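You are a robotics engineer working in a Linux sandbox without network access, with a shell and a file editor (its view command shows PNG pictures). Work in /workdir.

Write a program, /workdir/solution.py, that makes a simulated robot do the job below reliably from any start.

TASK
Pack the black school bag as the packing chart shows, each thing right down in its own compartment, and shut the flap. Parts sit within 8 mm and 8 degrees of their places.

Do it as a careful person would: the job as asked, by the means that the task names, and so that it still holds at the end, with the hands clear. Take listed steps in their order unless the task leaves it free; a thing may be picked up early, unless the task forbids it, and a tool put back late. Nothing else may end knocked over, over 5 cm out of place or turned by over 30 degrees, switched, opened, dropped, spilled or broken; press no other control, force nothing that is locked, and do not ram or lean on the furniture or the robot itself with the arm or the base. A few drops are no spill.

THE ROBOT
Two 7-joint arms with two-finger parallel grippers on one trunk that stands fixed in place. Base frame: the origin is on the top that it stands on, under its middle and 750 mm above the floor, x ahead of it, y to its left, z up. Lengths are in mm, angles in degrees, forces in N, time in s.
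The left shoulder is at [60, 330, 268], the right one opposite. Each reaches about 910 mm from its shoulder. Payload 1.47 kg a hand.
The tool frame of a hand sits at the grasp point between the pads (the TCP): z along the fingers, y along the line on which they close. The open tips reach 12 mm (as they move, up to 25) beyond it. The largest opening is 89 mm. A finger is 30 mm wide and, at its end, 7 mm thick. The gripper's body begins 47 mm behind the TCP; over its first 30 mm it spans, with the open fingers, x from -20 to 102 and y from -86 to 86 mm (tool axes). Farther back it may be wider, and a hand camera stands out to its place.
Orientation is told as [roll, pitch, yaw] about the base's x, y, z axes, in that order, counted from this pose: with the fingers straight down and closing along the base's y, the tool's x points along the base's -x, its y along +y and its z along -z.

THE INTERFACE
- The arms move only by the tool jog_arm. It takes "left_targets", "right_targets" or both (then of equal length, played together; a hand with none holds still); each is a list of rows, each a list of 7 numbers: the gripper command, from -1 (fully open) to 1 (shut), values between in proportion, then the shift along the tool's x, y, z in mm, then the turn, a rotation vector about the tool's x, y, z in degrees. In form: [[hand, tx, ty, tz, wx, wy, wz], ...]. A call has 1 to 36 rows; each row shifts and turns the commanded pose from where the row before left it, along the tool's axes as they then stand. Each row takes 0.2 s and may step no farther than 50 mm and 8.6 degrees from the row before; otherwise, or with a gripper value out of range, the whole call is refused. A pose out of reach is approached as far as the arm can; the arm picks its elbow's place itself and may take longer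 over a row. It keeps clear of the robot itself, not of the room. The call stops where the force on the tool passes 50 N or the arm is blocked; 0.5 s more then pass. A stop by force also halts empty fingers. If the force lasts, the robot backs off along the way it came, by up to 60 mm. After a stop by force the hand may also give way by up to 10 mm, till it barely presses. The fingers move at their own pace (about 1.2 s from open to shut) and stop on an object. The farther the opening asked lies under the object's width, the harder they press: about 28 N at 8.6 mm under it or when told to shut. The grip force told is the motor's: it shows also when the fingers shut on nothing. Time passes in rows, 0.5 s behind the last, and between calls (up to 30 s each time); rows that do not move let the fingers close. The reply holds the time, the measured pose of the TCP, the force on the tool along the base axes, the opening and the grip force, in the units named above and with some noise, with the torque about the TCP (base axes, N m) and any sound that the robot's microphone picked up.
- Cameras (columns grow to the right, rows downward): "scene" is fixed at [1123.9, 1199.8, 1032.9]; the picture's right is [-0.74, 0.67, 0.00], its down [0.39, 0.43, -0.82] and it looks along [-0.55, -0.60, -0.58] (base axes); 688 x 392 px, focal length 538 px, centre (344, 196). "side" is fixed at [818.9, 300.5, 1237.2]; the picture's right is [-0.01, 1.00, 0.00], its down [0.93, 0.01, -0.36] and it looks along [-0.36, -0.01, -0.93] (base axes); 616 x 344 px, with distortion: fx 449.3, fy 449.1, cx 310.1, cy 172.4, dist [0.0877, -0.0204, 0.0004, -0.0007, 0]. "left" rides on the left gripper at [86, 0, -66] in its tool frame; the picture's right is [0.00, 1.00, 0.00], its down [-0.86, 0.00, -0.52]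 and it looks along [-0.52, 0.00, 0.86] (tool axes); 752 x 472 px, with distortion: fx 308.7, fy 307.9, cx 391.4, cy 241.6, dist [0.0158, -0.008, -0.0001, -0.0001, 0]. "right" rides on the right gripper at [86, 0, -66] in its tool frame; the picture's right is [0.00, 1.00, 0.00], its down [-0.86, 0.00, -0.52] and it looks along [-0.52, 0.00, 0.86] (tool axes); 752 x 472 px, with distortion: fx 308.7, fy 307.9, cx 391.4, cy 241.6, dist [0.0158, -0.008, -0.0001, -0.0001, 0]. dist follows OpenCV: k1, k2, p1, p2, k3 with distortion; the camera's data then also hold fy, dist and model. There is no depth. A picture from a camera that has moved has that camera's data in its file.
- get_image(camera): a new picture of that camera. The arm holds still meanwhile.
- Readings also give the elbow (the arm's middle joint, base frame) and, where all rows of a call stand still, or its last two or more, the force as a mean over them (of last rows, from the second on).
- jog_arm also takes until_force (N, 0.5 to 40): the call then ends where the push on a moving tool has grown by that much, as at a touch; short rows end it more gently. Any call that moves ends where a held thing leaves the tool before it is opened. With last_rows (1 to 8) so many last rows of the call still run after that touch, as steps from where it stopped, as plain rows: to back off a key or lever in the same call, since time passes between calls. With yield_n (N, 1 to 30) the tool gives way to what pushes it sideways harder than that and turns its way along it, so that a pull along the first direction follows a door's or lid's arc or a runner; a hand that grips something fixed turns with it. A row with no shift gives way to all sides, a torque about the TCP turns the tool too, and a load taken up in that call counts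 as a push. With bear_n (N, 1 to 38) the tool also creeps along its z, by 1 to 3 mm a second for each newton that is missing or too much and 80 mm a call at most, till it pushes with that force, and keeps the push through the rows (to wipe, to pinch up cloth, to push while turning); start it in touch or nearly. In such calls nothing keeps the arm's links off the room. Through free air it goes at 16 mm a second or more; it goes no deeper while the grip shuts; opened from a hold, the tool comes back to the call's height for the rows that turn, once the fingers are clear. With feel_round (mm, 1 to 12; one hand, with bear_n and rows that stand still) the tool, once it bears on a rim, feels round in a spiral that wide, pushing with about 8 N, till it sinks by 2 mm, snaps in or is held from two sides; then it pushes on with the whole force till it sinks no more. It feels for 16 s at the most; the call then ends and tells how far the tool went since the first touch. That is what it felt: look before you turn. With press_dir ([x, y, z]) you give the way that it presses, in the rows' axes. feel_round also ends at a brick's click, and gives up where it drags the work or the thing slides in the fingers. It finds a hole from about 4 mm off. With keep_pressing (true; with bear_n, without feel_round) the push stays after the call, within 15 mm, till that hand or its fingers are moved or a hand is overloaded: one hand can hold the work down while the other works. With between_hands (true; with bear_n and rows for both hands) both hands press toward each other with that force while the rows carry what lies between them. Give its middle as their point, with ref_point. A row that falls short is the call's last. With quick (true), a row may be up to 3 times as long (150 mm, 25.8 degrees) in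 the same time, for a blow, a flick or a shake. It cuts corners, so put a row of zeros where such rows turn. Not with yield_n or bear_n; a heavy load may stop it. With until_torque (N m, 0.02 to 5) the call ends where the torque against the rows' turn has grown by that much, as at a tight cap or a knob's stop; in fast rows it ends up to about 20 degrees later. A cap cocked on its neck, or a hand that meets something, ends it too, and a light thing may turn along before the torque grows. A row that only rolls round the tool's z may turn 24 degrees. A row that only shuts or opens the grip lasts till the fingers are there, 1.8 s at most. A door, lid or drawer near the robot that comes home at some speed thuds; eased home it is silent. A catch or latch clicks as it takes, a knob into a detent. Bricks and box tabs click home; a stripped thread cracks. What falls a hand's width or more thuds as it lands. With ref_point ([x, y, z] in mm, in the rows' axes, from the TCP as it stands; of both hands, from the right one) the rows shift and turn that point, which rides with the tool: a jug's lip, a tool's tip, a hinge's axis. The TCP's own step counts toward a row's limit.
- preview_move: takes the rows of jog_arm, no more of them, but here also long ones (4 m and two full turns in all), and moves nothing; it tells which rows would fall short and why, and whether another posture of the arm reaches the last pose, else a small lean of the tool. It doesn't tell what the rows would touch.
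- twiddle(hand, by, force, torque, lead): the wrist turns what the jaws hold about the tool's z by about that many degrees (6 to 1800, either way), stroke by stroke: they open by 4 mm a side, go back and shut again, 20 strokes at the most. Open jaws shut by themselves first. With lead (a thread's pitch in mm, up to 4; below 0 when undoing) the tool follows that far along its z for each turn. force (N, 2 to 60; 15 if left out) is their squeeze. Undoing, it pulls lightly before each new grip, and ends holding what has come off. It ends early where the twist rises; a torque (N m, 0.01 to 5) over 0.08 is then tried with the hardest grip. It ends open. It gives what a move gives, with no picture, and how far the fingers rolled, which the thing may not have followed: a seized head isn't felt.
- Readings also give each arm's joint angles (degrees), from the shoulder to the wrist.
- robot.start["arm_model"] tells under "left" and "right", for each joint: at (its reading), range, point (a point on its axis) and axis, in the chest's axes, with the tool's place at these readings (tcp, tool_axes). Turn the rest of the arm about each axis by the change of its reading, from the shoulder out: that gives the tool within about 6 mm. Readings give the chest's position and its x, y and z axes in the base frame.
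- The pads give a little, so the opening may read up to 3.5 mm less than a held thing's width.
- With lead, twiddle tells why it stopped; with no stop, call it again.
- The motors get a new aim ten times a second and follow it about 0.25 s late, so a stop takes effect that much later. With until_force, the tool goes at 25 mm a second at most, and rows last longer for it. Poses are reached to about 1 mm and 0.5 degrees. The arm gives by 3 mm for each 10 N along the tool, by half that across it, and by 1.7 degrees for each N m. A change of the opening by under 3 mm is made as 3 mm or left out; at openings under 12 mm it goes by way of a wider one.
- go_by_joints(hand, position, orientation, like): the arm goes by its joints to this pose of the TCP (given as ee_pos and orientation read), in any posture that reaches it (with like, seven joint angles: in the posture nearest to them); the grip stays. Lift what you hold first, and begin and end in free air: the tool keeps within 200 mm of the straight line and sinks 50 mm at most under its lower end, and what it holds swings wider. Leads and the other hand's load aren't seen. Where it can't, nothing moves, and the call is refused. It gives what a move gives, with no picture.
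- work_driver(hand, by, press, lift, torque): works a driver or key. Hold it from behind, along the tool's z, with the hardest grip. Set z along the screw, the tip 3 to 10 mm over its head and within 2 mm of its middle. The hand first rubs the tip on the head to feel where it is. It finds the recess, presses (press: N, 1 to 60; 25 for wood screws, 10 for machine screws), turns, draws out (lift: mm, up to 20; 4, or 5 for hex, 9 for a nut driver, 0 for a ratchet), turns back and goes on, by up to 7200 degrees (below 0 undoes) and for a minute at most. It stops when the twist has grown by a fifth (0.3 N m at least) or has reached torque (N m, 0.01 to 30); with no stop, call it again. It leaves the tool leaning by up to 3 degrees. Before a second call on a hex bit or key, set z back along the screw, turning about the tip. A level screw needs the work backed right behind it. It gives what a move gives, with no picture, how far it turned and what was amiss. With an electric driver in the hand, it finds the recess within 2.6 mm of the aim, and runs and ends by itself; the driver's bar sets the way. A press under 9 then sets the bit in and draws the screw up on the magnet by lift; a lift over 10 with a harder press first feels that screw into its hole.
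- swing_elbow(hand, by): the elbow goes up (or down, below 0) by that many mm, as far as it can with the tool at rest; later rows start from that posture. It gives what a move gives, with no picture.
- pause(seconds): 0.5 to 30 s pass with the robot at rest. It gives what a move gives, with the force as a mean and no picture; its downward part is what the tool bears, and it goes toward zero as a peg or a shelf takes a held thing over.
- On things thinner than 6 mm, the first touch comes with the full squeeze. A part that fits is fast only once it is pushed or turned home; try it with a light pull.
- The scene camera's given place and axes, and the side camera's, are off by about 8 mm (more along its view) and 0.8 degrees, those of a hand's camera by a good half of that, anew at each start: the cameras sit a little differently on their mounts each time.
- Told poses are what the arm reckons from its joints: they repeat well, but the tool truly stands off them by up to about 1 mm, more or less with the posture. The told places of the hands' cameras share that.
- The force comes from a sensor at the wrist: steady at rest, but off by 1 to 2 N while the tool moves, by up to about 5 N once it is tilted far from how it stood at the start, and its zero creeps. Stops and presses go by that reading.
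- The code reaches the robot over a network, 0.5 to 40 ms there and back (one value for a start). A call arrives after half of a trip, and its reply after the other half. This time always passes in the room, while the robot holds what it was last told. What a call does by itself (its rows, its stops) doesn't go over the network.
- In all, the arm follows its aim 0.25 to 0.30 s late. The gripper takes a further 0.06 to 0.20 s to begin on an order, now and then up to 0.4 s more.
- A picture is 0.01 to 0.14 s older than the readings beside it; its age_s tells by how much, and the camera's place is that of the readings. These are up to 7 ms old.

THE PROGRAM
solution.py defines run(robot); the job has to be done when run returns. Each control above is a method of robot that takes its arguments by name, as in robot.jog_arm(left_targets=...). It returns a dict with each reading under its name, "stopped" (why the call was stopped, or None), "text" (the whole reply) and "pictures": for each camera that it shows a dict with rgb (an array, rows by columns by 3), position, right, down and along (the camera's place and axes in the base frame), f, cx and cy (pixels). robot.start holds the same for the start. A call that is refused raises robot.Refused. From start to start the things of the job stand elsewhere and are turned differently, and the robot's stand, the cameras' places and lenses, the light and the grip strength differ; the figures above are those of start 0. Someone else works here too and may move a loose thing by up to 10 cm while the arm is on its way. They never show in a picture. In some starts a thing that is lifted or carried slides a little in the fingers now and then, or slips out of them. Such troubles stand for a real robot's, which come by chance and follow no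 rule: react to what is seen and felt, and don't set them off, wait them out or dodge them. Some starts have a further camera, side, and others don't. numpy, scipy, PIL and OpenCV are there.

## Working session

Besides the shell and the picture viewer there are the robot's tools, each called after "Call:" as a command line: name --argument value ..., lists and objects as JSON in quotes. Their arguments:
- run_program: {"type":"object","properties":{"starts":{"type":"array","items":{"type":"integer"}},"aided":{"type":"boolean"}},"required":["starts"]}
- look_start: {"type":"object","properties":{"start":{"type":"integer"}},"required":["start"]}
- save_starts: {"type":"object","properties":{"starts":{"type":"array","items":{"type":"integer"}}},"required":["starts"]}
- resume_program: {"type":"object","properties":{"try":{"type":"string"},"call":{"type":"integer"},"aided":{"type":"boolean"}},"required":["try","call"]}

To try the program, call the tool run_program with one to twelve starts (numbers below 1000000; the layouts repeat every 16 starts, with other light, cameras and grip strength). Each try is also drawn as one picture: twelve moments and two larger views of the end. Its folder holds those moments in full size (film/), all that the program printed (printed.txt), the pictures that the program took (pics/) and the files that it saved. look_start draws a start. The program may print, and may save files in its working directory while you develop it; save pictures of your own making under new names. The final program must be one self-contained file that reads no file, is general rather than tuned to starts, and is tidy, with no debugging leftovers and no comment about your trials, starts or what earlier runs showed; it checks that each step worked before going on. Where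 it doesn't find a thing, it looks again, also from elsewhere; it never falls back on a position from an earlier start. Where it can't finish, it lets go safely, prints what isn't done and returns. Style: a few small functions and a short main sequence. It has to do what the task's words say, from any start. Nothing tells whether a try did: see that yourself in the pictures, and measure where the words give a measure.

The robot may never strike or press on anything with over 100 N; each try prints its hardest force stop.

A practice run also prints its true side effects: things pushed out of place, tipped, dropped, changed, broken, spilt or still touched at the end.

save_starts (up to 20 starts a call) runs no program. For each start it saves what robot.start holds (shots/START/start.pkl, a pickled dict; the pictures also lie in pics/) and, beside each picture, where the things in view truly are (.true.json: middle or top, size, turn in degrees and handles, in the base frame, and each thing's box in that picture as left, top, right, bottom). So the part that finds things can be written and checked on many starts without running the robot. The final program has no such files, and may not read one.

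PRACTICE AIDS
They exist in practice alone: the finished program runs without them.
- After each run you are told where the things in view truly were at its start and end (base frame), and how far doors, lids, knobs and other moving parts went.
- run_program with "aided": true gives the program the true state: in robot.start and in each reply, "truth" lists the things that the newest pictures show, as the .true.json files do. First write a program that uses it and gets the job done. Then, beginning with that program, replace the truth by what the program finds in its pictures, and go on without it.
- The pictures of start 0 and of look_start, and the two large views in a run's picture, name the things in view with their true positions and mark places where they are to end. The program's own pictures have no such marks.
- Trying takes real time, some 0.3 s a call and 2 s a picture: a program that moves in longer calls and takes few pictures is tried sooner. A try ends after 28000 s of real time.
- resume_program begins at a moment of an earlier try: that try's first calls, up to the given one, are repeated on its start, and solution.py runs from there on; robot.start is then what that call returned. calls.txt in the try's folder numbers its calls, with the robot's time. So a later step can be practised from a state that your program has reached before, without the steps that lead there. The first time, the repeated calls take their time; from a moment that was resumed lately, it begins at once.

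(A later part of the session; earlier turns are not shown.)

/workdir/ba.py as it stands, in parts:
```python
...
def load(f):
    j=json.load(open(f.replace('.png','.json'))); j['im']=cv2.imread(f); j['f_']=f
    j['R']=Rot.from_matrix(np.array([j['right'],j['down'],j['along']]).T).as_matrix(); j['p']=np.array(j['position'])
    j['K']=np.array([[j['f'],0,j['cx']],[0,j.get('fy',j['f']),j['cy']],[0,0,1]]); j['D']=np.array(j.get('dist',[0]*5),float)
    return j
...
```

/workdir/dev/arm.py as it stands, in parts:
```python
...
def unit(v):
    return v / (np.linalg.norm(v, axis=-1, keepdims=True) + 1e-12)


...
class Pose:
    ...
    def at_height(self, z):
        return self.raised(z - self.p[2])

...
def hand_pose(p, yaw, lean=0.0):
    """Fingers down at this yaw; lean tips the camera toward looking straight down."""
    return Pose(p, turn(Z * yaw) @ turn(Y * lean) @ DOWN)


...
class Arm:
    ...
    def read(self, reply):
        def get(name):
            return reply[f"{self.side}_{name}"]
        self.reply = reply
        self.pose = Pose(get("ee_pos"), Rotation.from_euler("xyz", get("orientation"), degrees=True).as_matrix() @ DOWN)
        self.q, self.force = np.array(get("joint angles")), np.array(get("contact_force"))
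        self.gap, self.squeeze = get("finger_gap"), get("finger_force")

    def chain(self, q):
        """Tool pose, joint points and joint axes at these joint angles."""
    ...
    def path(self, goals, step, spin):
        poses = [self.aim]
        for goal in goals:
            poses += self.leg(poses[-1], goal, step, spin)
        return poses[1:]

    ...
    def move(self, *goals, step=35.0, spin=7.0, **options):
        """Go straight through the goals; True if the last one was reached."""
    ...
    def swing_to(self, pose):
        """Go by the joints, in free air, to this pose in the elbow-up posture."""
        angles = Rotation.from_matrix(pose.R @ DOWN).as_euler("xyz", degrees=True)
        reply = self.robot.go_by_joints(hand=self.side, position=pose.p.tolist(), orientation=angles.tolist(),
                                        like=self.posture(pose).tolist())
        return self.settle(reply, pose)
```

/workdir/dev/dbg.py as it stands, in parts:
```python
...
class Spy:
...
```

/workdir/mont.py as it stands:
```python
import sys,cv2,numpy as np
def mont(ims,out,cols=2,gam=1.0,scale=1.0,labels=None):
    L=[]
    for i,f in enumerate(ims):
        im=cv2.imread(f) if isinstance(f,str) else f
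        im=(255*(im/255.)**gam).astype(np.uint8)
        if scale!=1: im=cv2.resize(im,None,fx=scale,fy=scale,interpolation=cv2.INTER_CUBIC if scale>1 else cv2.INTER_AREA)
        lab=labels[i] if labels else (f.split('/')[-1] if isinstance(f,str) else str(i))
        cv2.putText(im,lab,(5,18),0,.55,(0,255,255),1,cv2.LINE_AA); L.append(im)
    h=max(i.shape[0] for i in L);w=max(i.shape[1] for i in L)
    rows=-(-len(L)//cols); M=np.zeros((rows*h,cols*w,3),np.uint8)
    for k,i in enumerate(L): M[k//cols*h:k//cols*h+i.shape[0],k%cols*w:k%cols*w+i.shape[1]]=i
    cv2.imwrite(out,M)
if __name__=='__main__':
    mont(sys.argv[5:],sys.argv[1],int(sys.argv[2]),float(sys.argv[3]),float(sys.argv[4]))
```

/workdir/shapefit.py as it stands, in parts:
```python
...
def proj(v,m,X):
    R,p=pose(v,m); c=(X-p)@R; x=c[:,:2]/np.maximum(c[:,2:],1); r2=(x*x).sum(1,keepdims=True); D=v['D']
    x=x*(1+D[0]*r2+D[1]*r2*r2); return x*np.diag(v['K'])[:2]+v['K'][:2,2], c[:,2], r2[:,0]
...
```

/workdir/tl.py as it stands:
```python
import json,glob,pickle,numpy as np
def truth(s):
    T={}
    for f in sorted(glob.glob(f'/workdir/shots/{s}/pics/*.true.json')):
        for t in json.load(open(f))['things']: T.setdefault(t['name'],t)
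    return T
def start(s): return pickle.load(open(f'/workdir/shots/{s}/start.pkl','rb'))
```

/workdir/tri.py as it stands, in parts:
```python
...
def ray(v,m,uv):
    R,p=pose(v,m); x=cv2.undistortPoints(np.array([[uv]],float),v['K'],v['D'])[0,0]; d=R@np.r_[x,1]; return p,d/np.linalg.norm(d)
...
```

View /workdir/v/a.png

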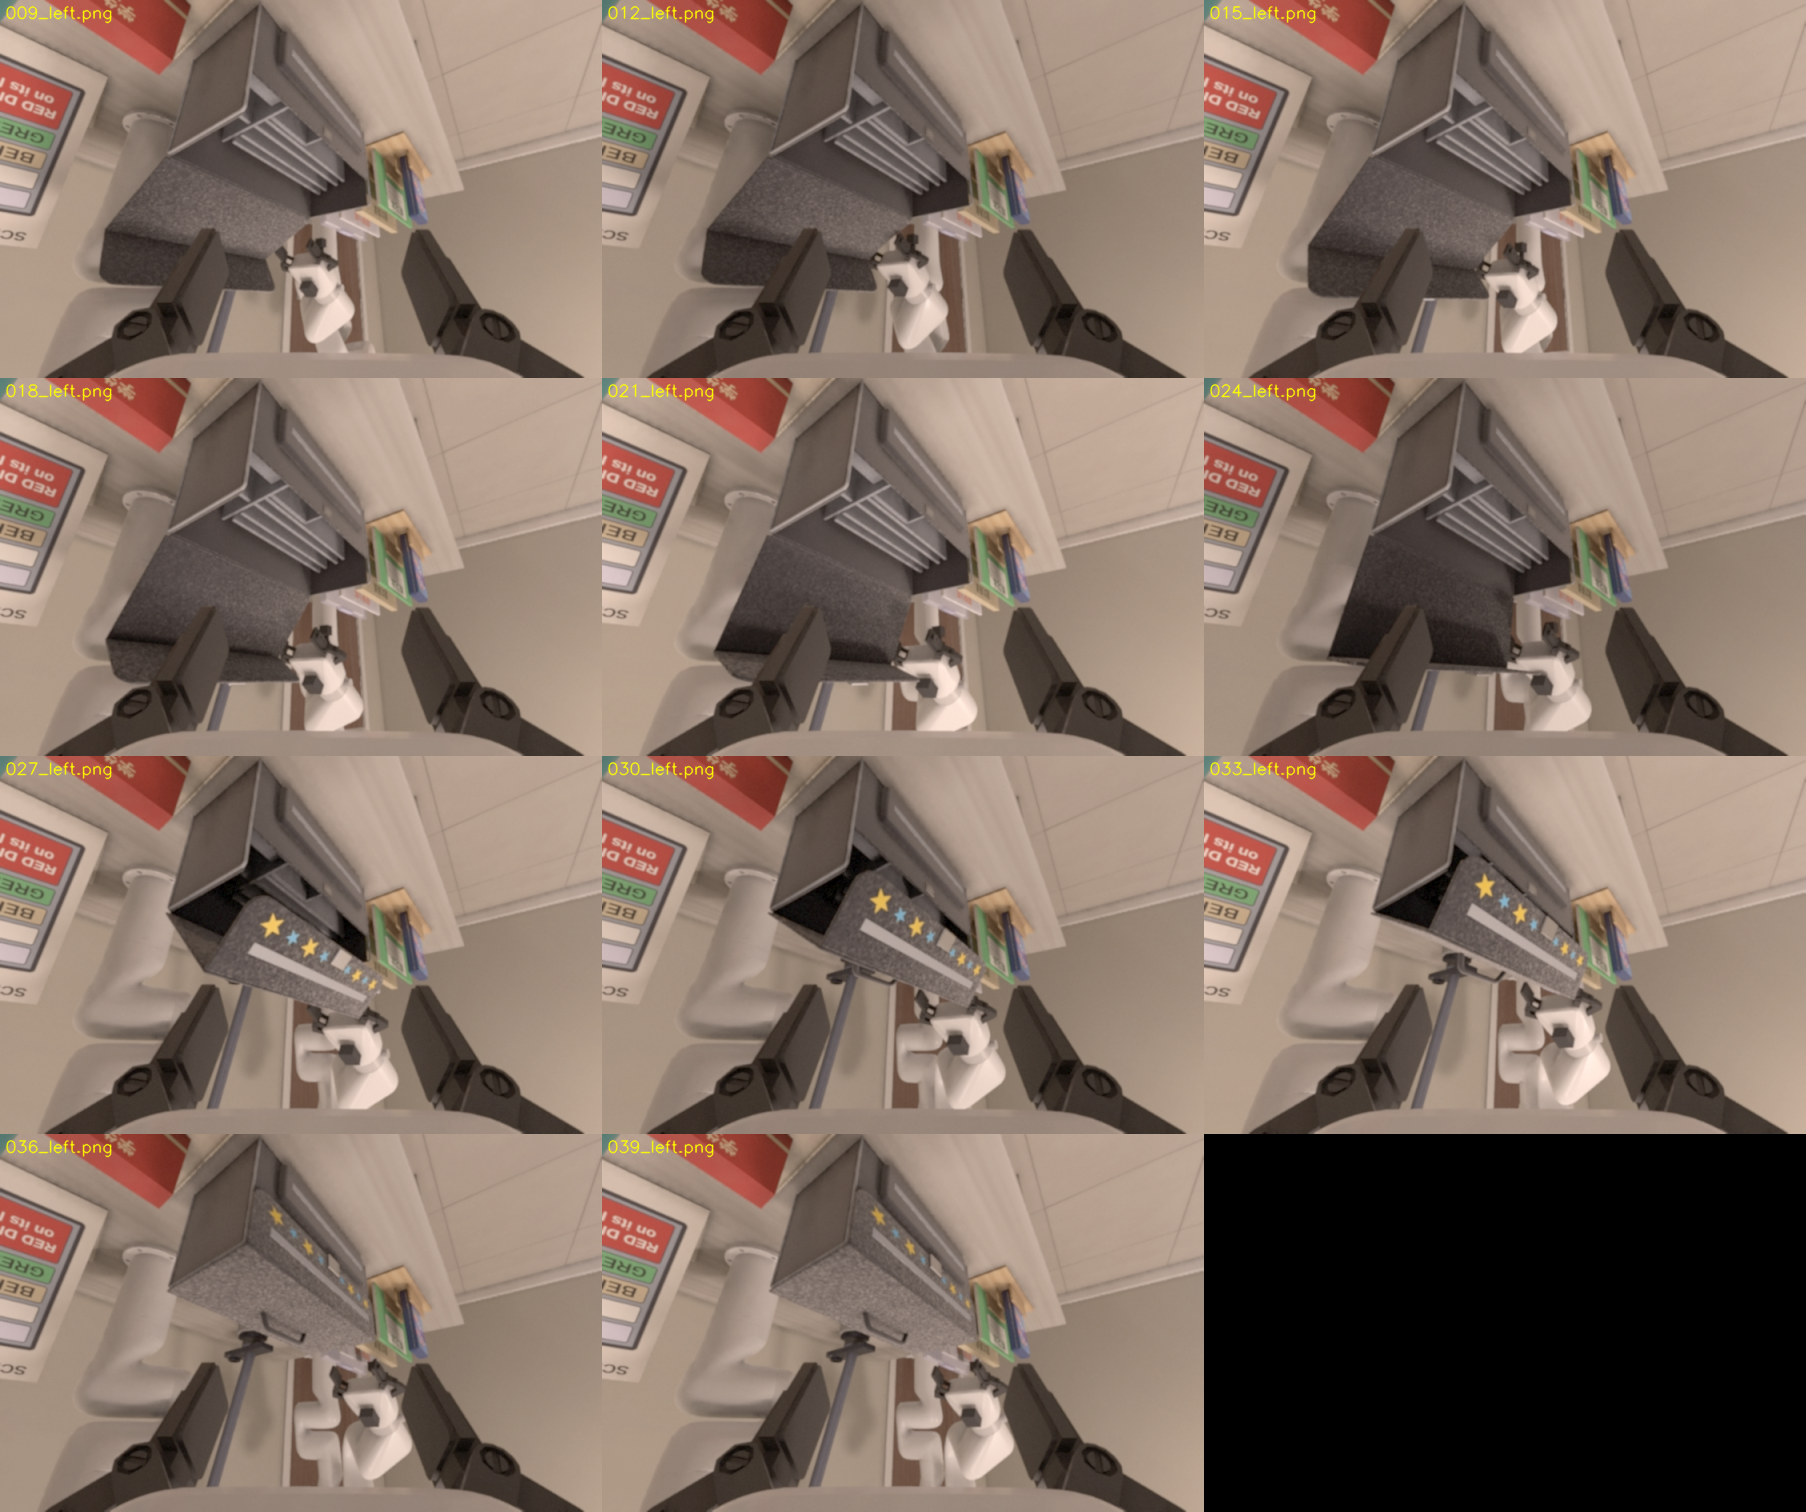

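```bash
cd /workdir; cat > dev/e4.py <<'E'
def run(robot):
    robot = Spy(robot); L, R = Arm(robot, 'left'), Arm(robot, 'right')
    def snap(h): robot.get_image(camera=h.side)
    L.move(L.aim.at_height(400)); L.swing_to(hand_pose([420, 450, 400], 180))
    R.move(R.aim.at_height(400)); R.swing_to(hand_pose([380, -150, 400], -90))
    for p, y, l in (([400, 230, 350], 180, 0), ([360, 290, 330], 90, 22), ([360, 170, 330], 270, 22), ([380, 480, 300], 270, 22), ([380, 480, 230], 270, 10), ([440, 510, 220], 180, 0), ([500, 510, 120], 180, -35), ([500, 510, 250], 180, 0), ([380, 540, 240], 90, 15), ([420, 600, 240], 90, 0), ([420, 600, 400], 90, 0)):
        L.move(hand_pose(p, y, l)); snap(L)
    for p, y, l in (([360, 130, 340], -90, 15), ([370, 100, 340], -180, 0), ([360, 60, 340], -250, 0), ([380, -130, 300], -180, 10), ([370, -130, 240], -90, 15), ([290, -130, 220], -90, 10), ([470, -130, 220], -90, 10), ([560, -130, 150], -180, -25), ([560, -130, 300], -180, 0), ([370, -320, 200], -270, -20)):
        R.move(hand_pose(p, y, l)); snap(R)
E
cat dev/arm.py dev/dbg.py dev/e4.py > solution.py
```

```text
(no output)
```

Call:
run_program --starts '[10]'

```text
start 10: the program ran to its end; ended at 62 s after 46 calls; force stops 0; side effects: none; picture: runs/008_start10/film.png
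truly, at the start (base frame, mm): school bag middle [345.0, 197.0, 87.0], turned 83.0 degrees; frosted document case middle [273.0, -118.0, 89.0], turned 88.0 degrees; white magazine middle [321.0, -119.0, 86.0], turned 88.0 degrees; beige reading book middle [369.0, -121.0, 83.0], turned 88.0 degrees; green exercise book middle [417.0, -123.0, 80.0], turned 88.0 degrees; red dictionary middle [358.0, 494.0, 54.0], turned 87.0 degrees; small pencil tin middle [465.0, -124.0, 88.0], turned 88.0 degrees; small teal flask middle [297.0, 570.0, 82.0], turned 87.0 degrees; flowered pencil case middle [438.0, 499.0, 20.0], turned 177.0 degrees; school bag flap middle [208.0, 215.0, 240.0], turned to 150.0 degrees (shut 0.0, open 150.0); book rack middle [369.0, -121.0, 28.0], turned 88.0 degrees; school things tray middle [374.0, 508.0, 6.0], turned 87.0 degrees
truly, at the end (base frame, mm): school bag middle [351.0, 201.0, 87.0], turned 80.0 degrees; frosted document case middle [273.0, -118.0, 89.0], turned 88.0 degrees; white magazine middle [321.0, -119.0, 86.0], turned 88.0 degrees; beige reading book middle [369.0, -121.0, 83.0], turned 88.0 degrees; green exercise book middle [417.0, -123.0, 80.0], turned 88.0 degrees; red dictionary middle [358.0, 494.0, 54.0], turned 87.0 degrees; small pencil tin middle [465.0, -124.0, 88.0], turned 88.0 degrees; small teal flask middle [297.0, 570.0, 82.0], turned 87.0 degrees; flowered pencil case middle [438.0, 499.0, 20.0], turned 177.0 degrees; book rack middle [369.0, -121.0, 28.0], turned 88.0 degrees; school things tray middle [374.0, 508.0, 6.0], turned 87.0 degrees
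truly, parts that move: school bag flap turns from 0 (shut) to 150 (open) degrees: 150 at the start, 149.9 to 150 on the way, 150 at the end
30.4] [-0.1, 22.1, -90.2] F[-0.2, 0.6, 0.3] gap 89.0/0.0 q[-39, -42, 57, 117, 12, 93, 99] 
  [11] 21.6 jog_arm L [378.6, 480.8, 299.8] [-0.1, 21.9, -90.1] F[-0.2, 0.2, 0.0] gap 89.0/0.2 q[-47, -35, 28, 137, -5, 66, 69] {}['the left upper arm leant on something, up to 17 N']
  [13] 22.6 jog_arm L [379.4, 480.6, 230.2] [0.0, 10.0, -90.0] F[-0.1, 0.0, -0.2] gap 89.0/0.1 q[-47, -28, 24, 143, 2, 59, 64] {}['the left upper arm leant on something, up to 5 N']
  [15] 25.8 jog_arm L [438.9, 510.4, 220.2] [0.0, 0.0, -180.0] F[0.1, 0.0, 0.1] gap 89.0/0.1 q[-34, -9, 8, 128, 1, 61, -27] 
  [17] 27.6 jog_arm L [499.1, 510.6, 119.9] [-0.2, -35.1, -179.7] F[0.0, -0.3, -0.5] gap 89.0/0.1 q[-26, 36, 12, 86, -15, 94, -10] 
  [19] 29.3 jog_arm L [498.6, 510.5, 250.8] [-0.2, 0.2, -180.0] F[-0.1, -0.2, -0.1] gap 89.0/0.1 q[-35, 0, 13, 113, 0, 67, -22] 
  [21] 32.7 jog_arm L [378.7, 540.0, 240.3] [-0.2, 15.0, 90.1] F[0.7, -0.1, -0.3] gap 89.0/0.1 q[-37, -10, -3, 125, 12, 75, -134] 
  [23] 33.8 jog_arm L [419.1, 600.2, 240.1] [0.3, 0.1, 90.1] F[0.4, -0.3, -0.3] gap 89.0/0.0 q[-36, -4, -1, 119, 0, 65, -127] 
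  [25] 35.5 jog_arm L [418.4, 600.1, 401.2] [0.1, -0.1, 90.1] F[0.3, 0.0, 0.0] gap 89.0/0.0 q[-35, -4, -2, 93, 0, 91, -127] 
  [27] 38.1 jog_arm R [359.7, 130.5, 339.8] [0.0, 14.8, -90.1] F[-0.1, 0.2, 0.1] gap 89.0/0.2 q[39, 4, 16, 98, 8, 66, -38] 
  [29] 41.5 jog_arm R [370.2, 100.2, 339.6] [0.1, 0.0, 179.8] F[0.3, 0.0, 0.4] gap 89.0/0.0 q[44, 11, 12, 86, -2, 84, 56] 
  [31] 44.0 jog_arm R [360.3, 59.2, 339.9] [-0.2, 0.0, 109.8] F[-0.1, -0.1, 0.5] gap 89.0/0.1 q[45, 2, 8, 96, 0, 82, 123] 
  [33] 46.8 jog_arm R [379.8, -130.4, 299.4] [0.0, 9.9, -180.0] F[-0.1, 0.1, 0.3] gap 89.0/0.0 q[44, -27, -8, 133, -10, 66, 41] 
  [35] 50.2 jog_arm R [370.0, -129.9, 239.6] [0.2, 14.9, -90.1] F[0.3, 0.3, -0.4] gap 89.0/0.1 q[67, -32, -37, 142, -8, 56, -53] 
  [37] 51.4 jog_arm R [290.4, -130.4, 219.7] [0.2, 10.1, -90.2] F[-0.2, 0.2, 0.0] gap 89.0/0.1 q[63, -42, -24, 153, -10, 59, -42] 
  [39] 53.3 jog_arm R [470.9, -129.8, 219.8] [-0.1, 10.1, -90.1] F[-0.1, 0.0, 0.4] gap 89.0/0.2 q[71, -7, -48, 125, 5, 56, -69] 
  [41] 56.6 jog_arm R [560.0, -129.9, 149.5] [0.0, -25.0, -179.9] F[-0.1, 0.3, -0.2] gap 89.0/0.0 q[49, 48, -50, 73, 36, 99, 0] 
  [43] 58.2 jog_arm R [560.1, -129.3, 299.6] [-0.2, 0.0, 179.8] F[0.2, 0.3, 0.2] gap 89.0/0.0 q[75, 24, -67, 90, 22, 81, 7] 
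  [45] 61.6 jog_arm R [369.4, -319.6, 200.1] [-0.3, -20.1, 90.0] F[0.0, -0.3, 0.5] gap 89.0/0.1 q[119, 39, -137, 146, 44, 80, 48]
```

```bash
cd /workdir; D=$(ls -d runs/* | tail -1); P=$D/pics; ls $P/*.png | xargs -n1 basename | tr '\n' ' '; python3 mont.py v/a.png 2 0.7 1.2 $(ls $P/*_left.png | tail -n +7 | head -4) $(ls $P/*_right.png | tail -n 5 | head -3)  $(ls $P/*_right.png | tail -n 1)
```

```text
000_left.png 000_right.png 000_scene.png 000_side.png 007_left.png 010_left.png 013_left.png 015_left.png 017_left.png 020_left.png 022_left.png 024_left.png 027_left.png 029_left.png 031_left.png 034_right.png 036_right.png 039_right.png 041_right.png 044_right.png 046_right.png 048_right.png 051_right.png 053_right.png 055_right.png 
```

View /workdir/v/a.png

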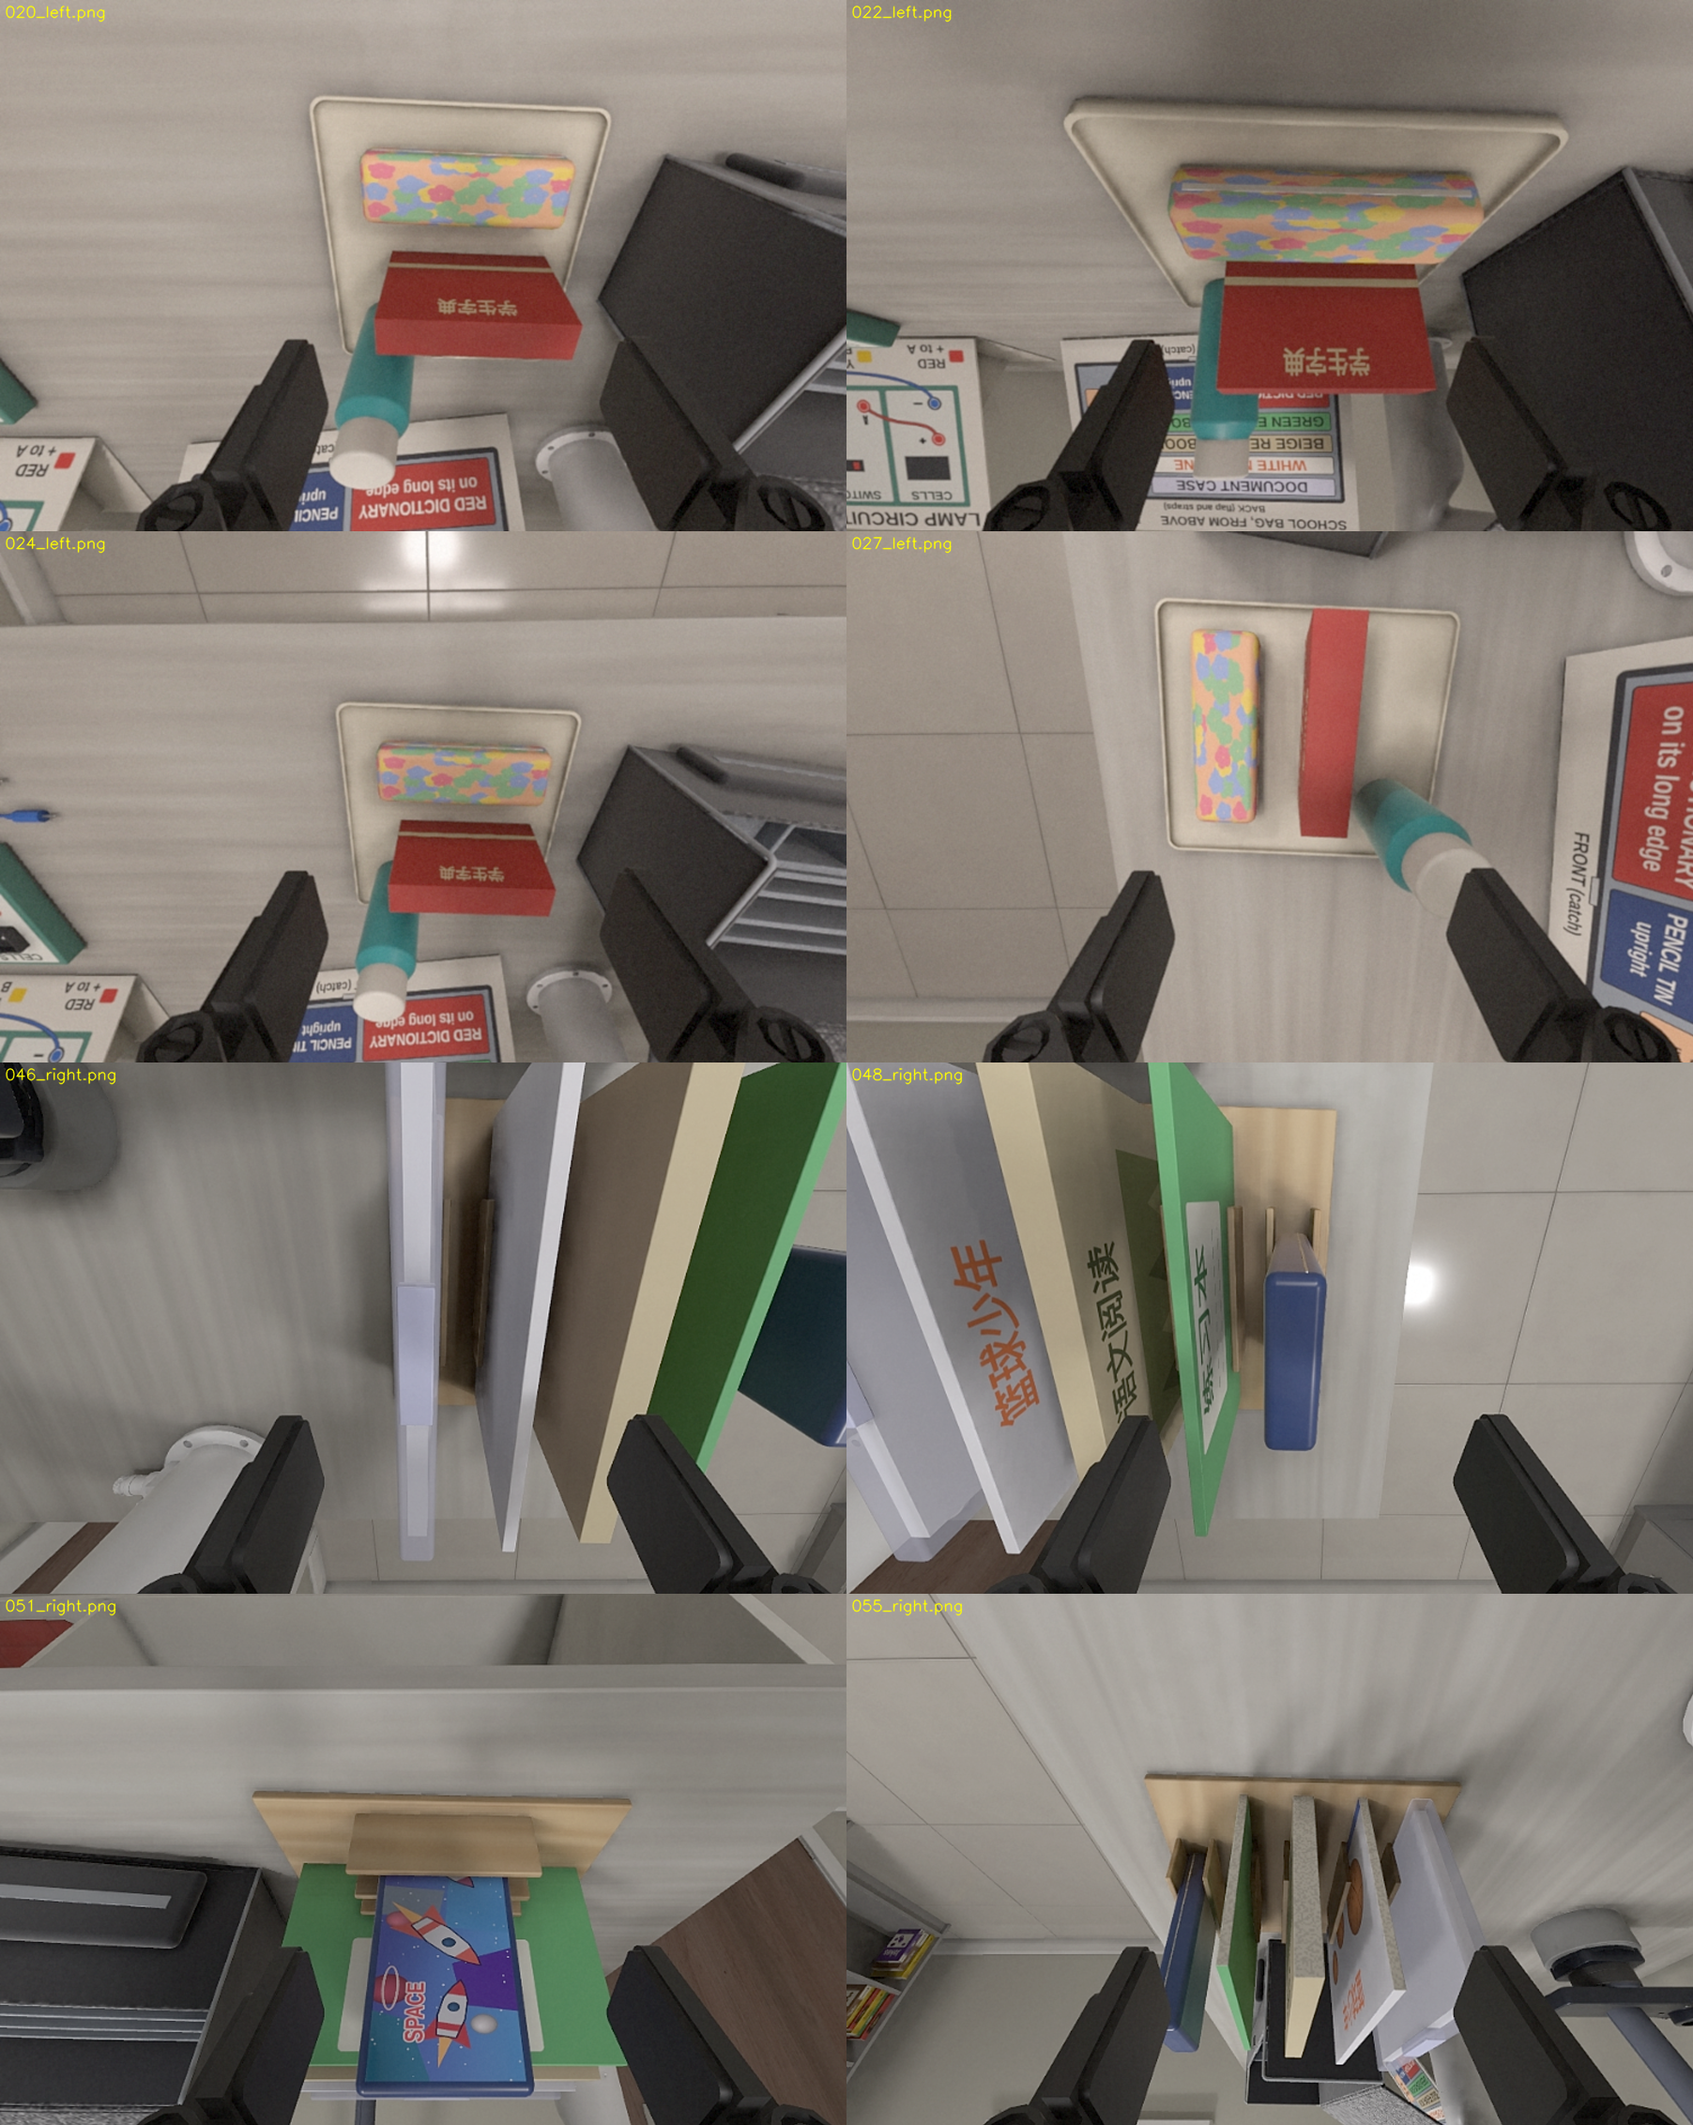

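```bash
cd /workdir; cat > /tmp/ov.py <<'E'
import sys; sys.path.insert(0,'/workdir')
from shapefit import load,proj
from tl import *
from mont import mont
exec(open('/workdir/dev/arm.py').read())
class Rb: pass
def body(a,q):
    tool,P,A=a.chain(q); sh,up,el,wr=P[0],P[2],P[3],P[4]; u=unit(up-sh); f=unit(wr-el)
    S=[(sh,50),(sh-75*A[1],48),(sh-75*A[1]+45*u,48),(sh-60*A[1]+90*u,48),(sh-20*A[1]+120*u,48),(sh+160*u,46),(sh+210*u,46),(up,50),(el,55),(el+60*A[3],50),(el-60*A[3],50)]
    fa=A[4]*np.sign(A[4]@f)
    S+=[(wr-fa*d,48) for d in(0,60,120,180,240)]+[(tool@[0,0,-d],45) for d in (80,130,180,230,270)]
    return S
ims=[]
for s,c in ((14,'scene'),(6,'scene'),(8,'scene'),(13,'scene'),(9,'scene'),(4,'scene')):
    r=Rb(); r.start=start(s); v=load(f'shots/{s}/pics/000_{c}.png'); im=cv2.resize(r.start['pictures'][c]['rgb'][:,:,::-1],None,fx=1.3,fy=1.3)
    for side in('left','right'):
        a=Arm(r,side)
        for i,(p,rad) in enumerate(body(a,a.q)):
            u,z,_=proj(v,np.zeros(6),p[None]); cv2.circle(im,tuple((u[0]*1.3).astype(int)),int(1.3*rad*v['f']/z[0]),(0,0,255) if i<6 else (255,0,0) if i==9 else (0,200,0),1,cv2.LINE_AA)
    ims.append(im)
mont(ims,'v/a.png',2)
E
python3 /tmp/ov.py; cat > /tmp/ch.py <<'E'
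import sys; sys.path.insert(0,'/workdir')
from tri import *
z=np.zeros(6);k=lambda x,y:(x*688/900,y*392/540)
for s,tl_,bl,br in ((0,(594,200),(548,326),(736,420)),(1,(673,139),(607,288),(822,408)),(2,(654,154),(590,304),(806,424)),(3,(645,212),(568,345),(692,485)),(4,(643,174),(589,305),(767,401)),(5,(588,213),(543,322),(667,398)),(7,(672,192),(583,336),(765,523)),(8,(681,134),(615,274),(821,391)),(11,(646,183),(576,333),(793,474)),(12,(708,212),(618,318),(726,490)),(13,(607,182),(558,300),(722,404)),(15,(645,172),(585,320),(806,442))):
    v=load(f'shots/{s}/pics/000_scene.png')
    def onz(uv,h):
        p,d=ray(v,z,k(*uv)); return np.round(p+d*(h-p[2])/d[2])
    a,b=onz(bl,0),onz(br,0); e=(b-a)/np.linalg.norm(b-a); p,d=ray(v,z,k(*tl_)); t=((a-p)@e)/(d@e)
    print(s,a,b,np.round(p+t*d))
E
python3 /tmp/ch.py
```

```text
0 [119. 431.   0.] [ 53. 863.   0.] [-32. 408. 247.]
1 [ 62. 419.   0.] [148. 837.   0.] [-90. 450. 263.]
2 [187. 427.   0.] [258. 831.   0.] [ 38. 453. 253.]
3 [150. 438.  -0.] [170. 821.   0.] [  1. 446. 272.]
4 [ 60. 436.   0.] [136. 857.   0.] [-87. 463. 267.]
5 [155. 447.   0.] [136. 837.   0.] [-10. 439. 273.]
7 [138. 432.   0.] [160. 842.   0.] [ -7. 440. 267.]
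8 [ 39. 440.   0.] [198. 841.  -0.] [-106.  497.  259.]
11 [135. 437.   0.] [ 79. 850.   0.] [-18. 416. 251.]
12 [ 47. 448.   0.] [149. 841.   0.] [-89. 483. 287.]
13 [107. 408.   0.] [ 93. 827.   0.] [-30. 403. 261.]
15 [135. 399.   0.] [198. 807.   0.] [ -1. 420. 249.]
```

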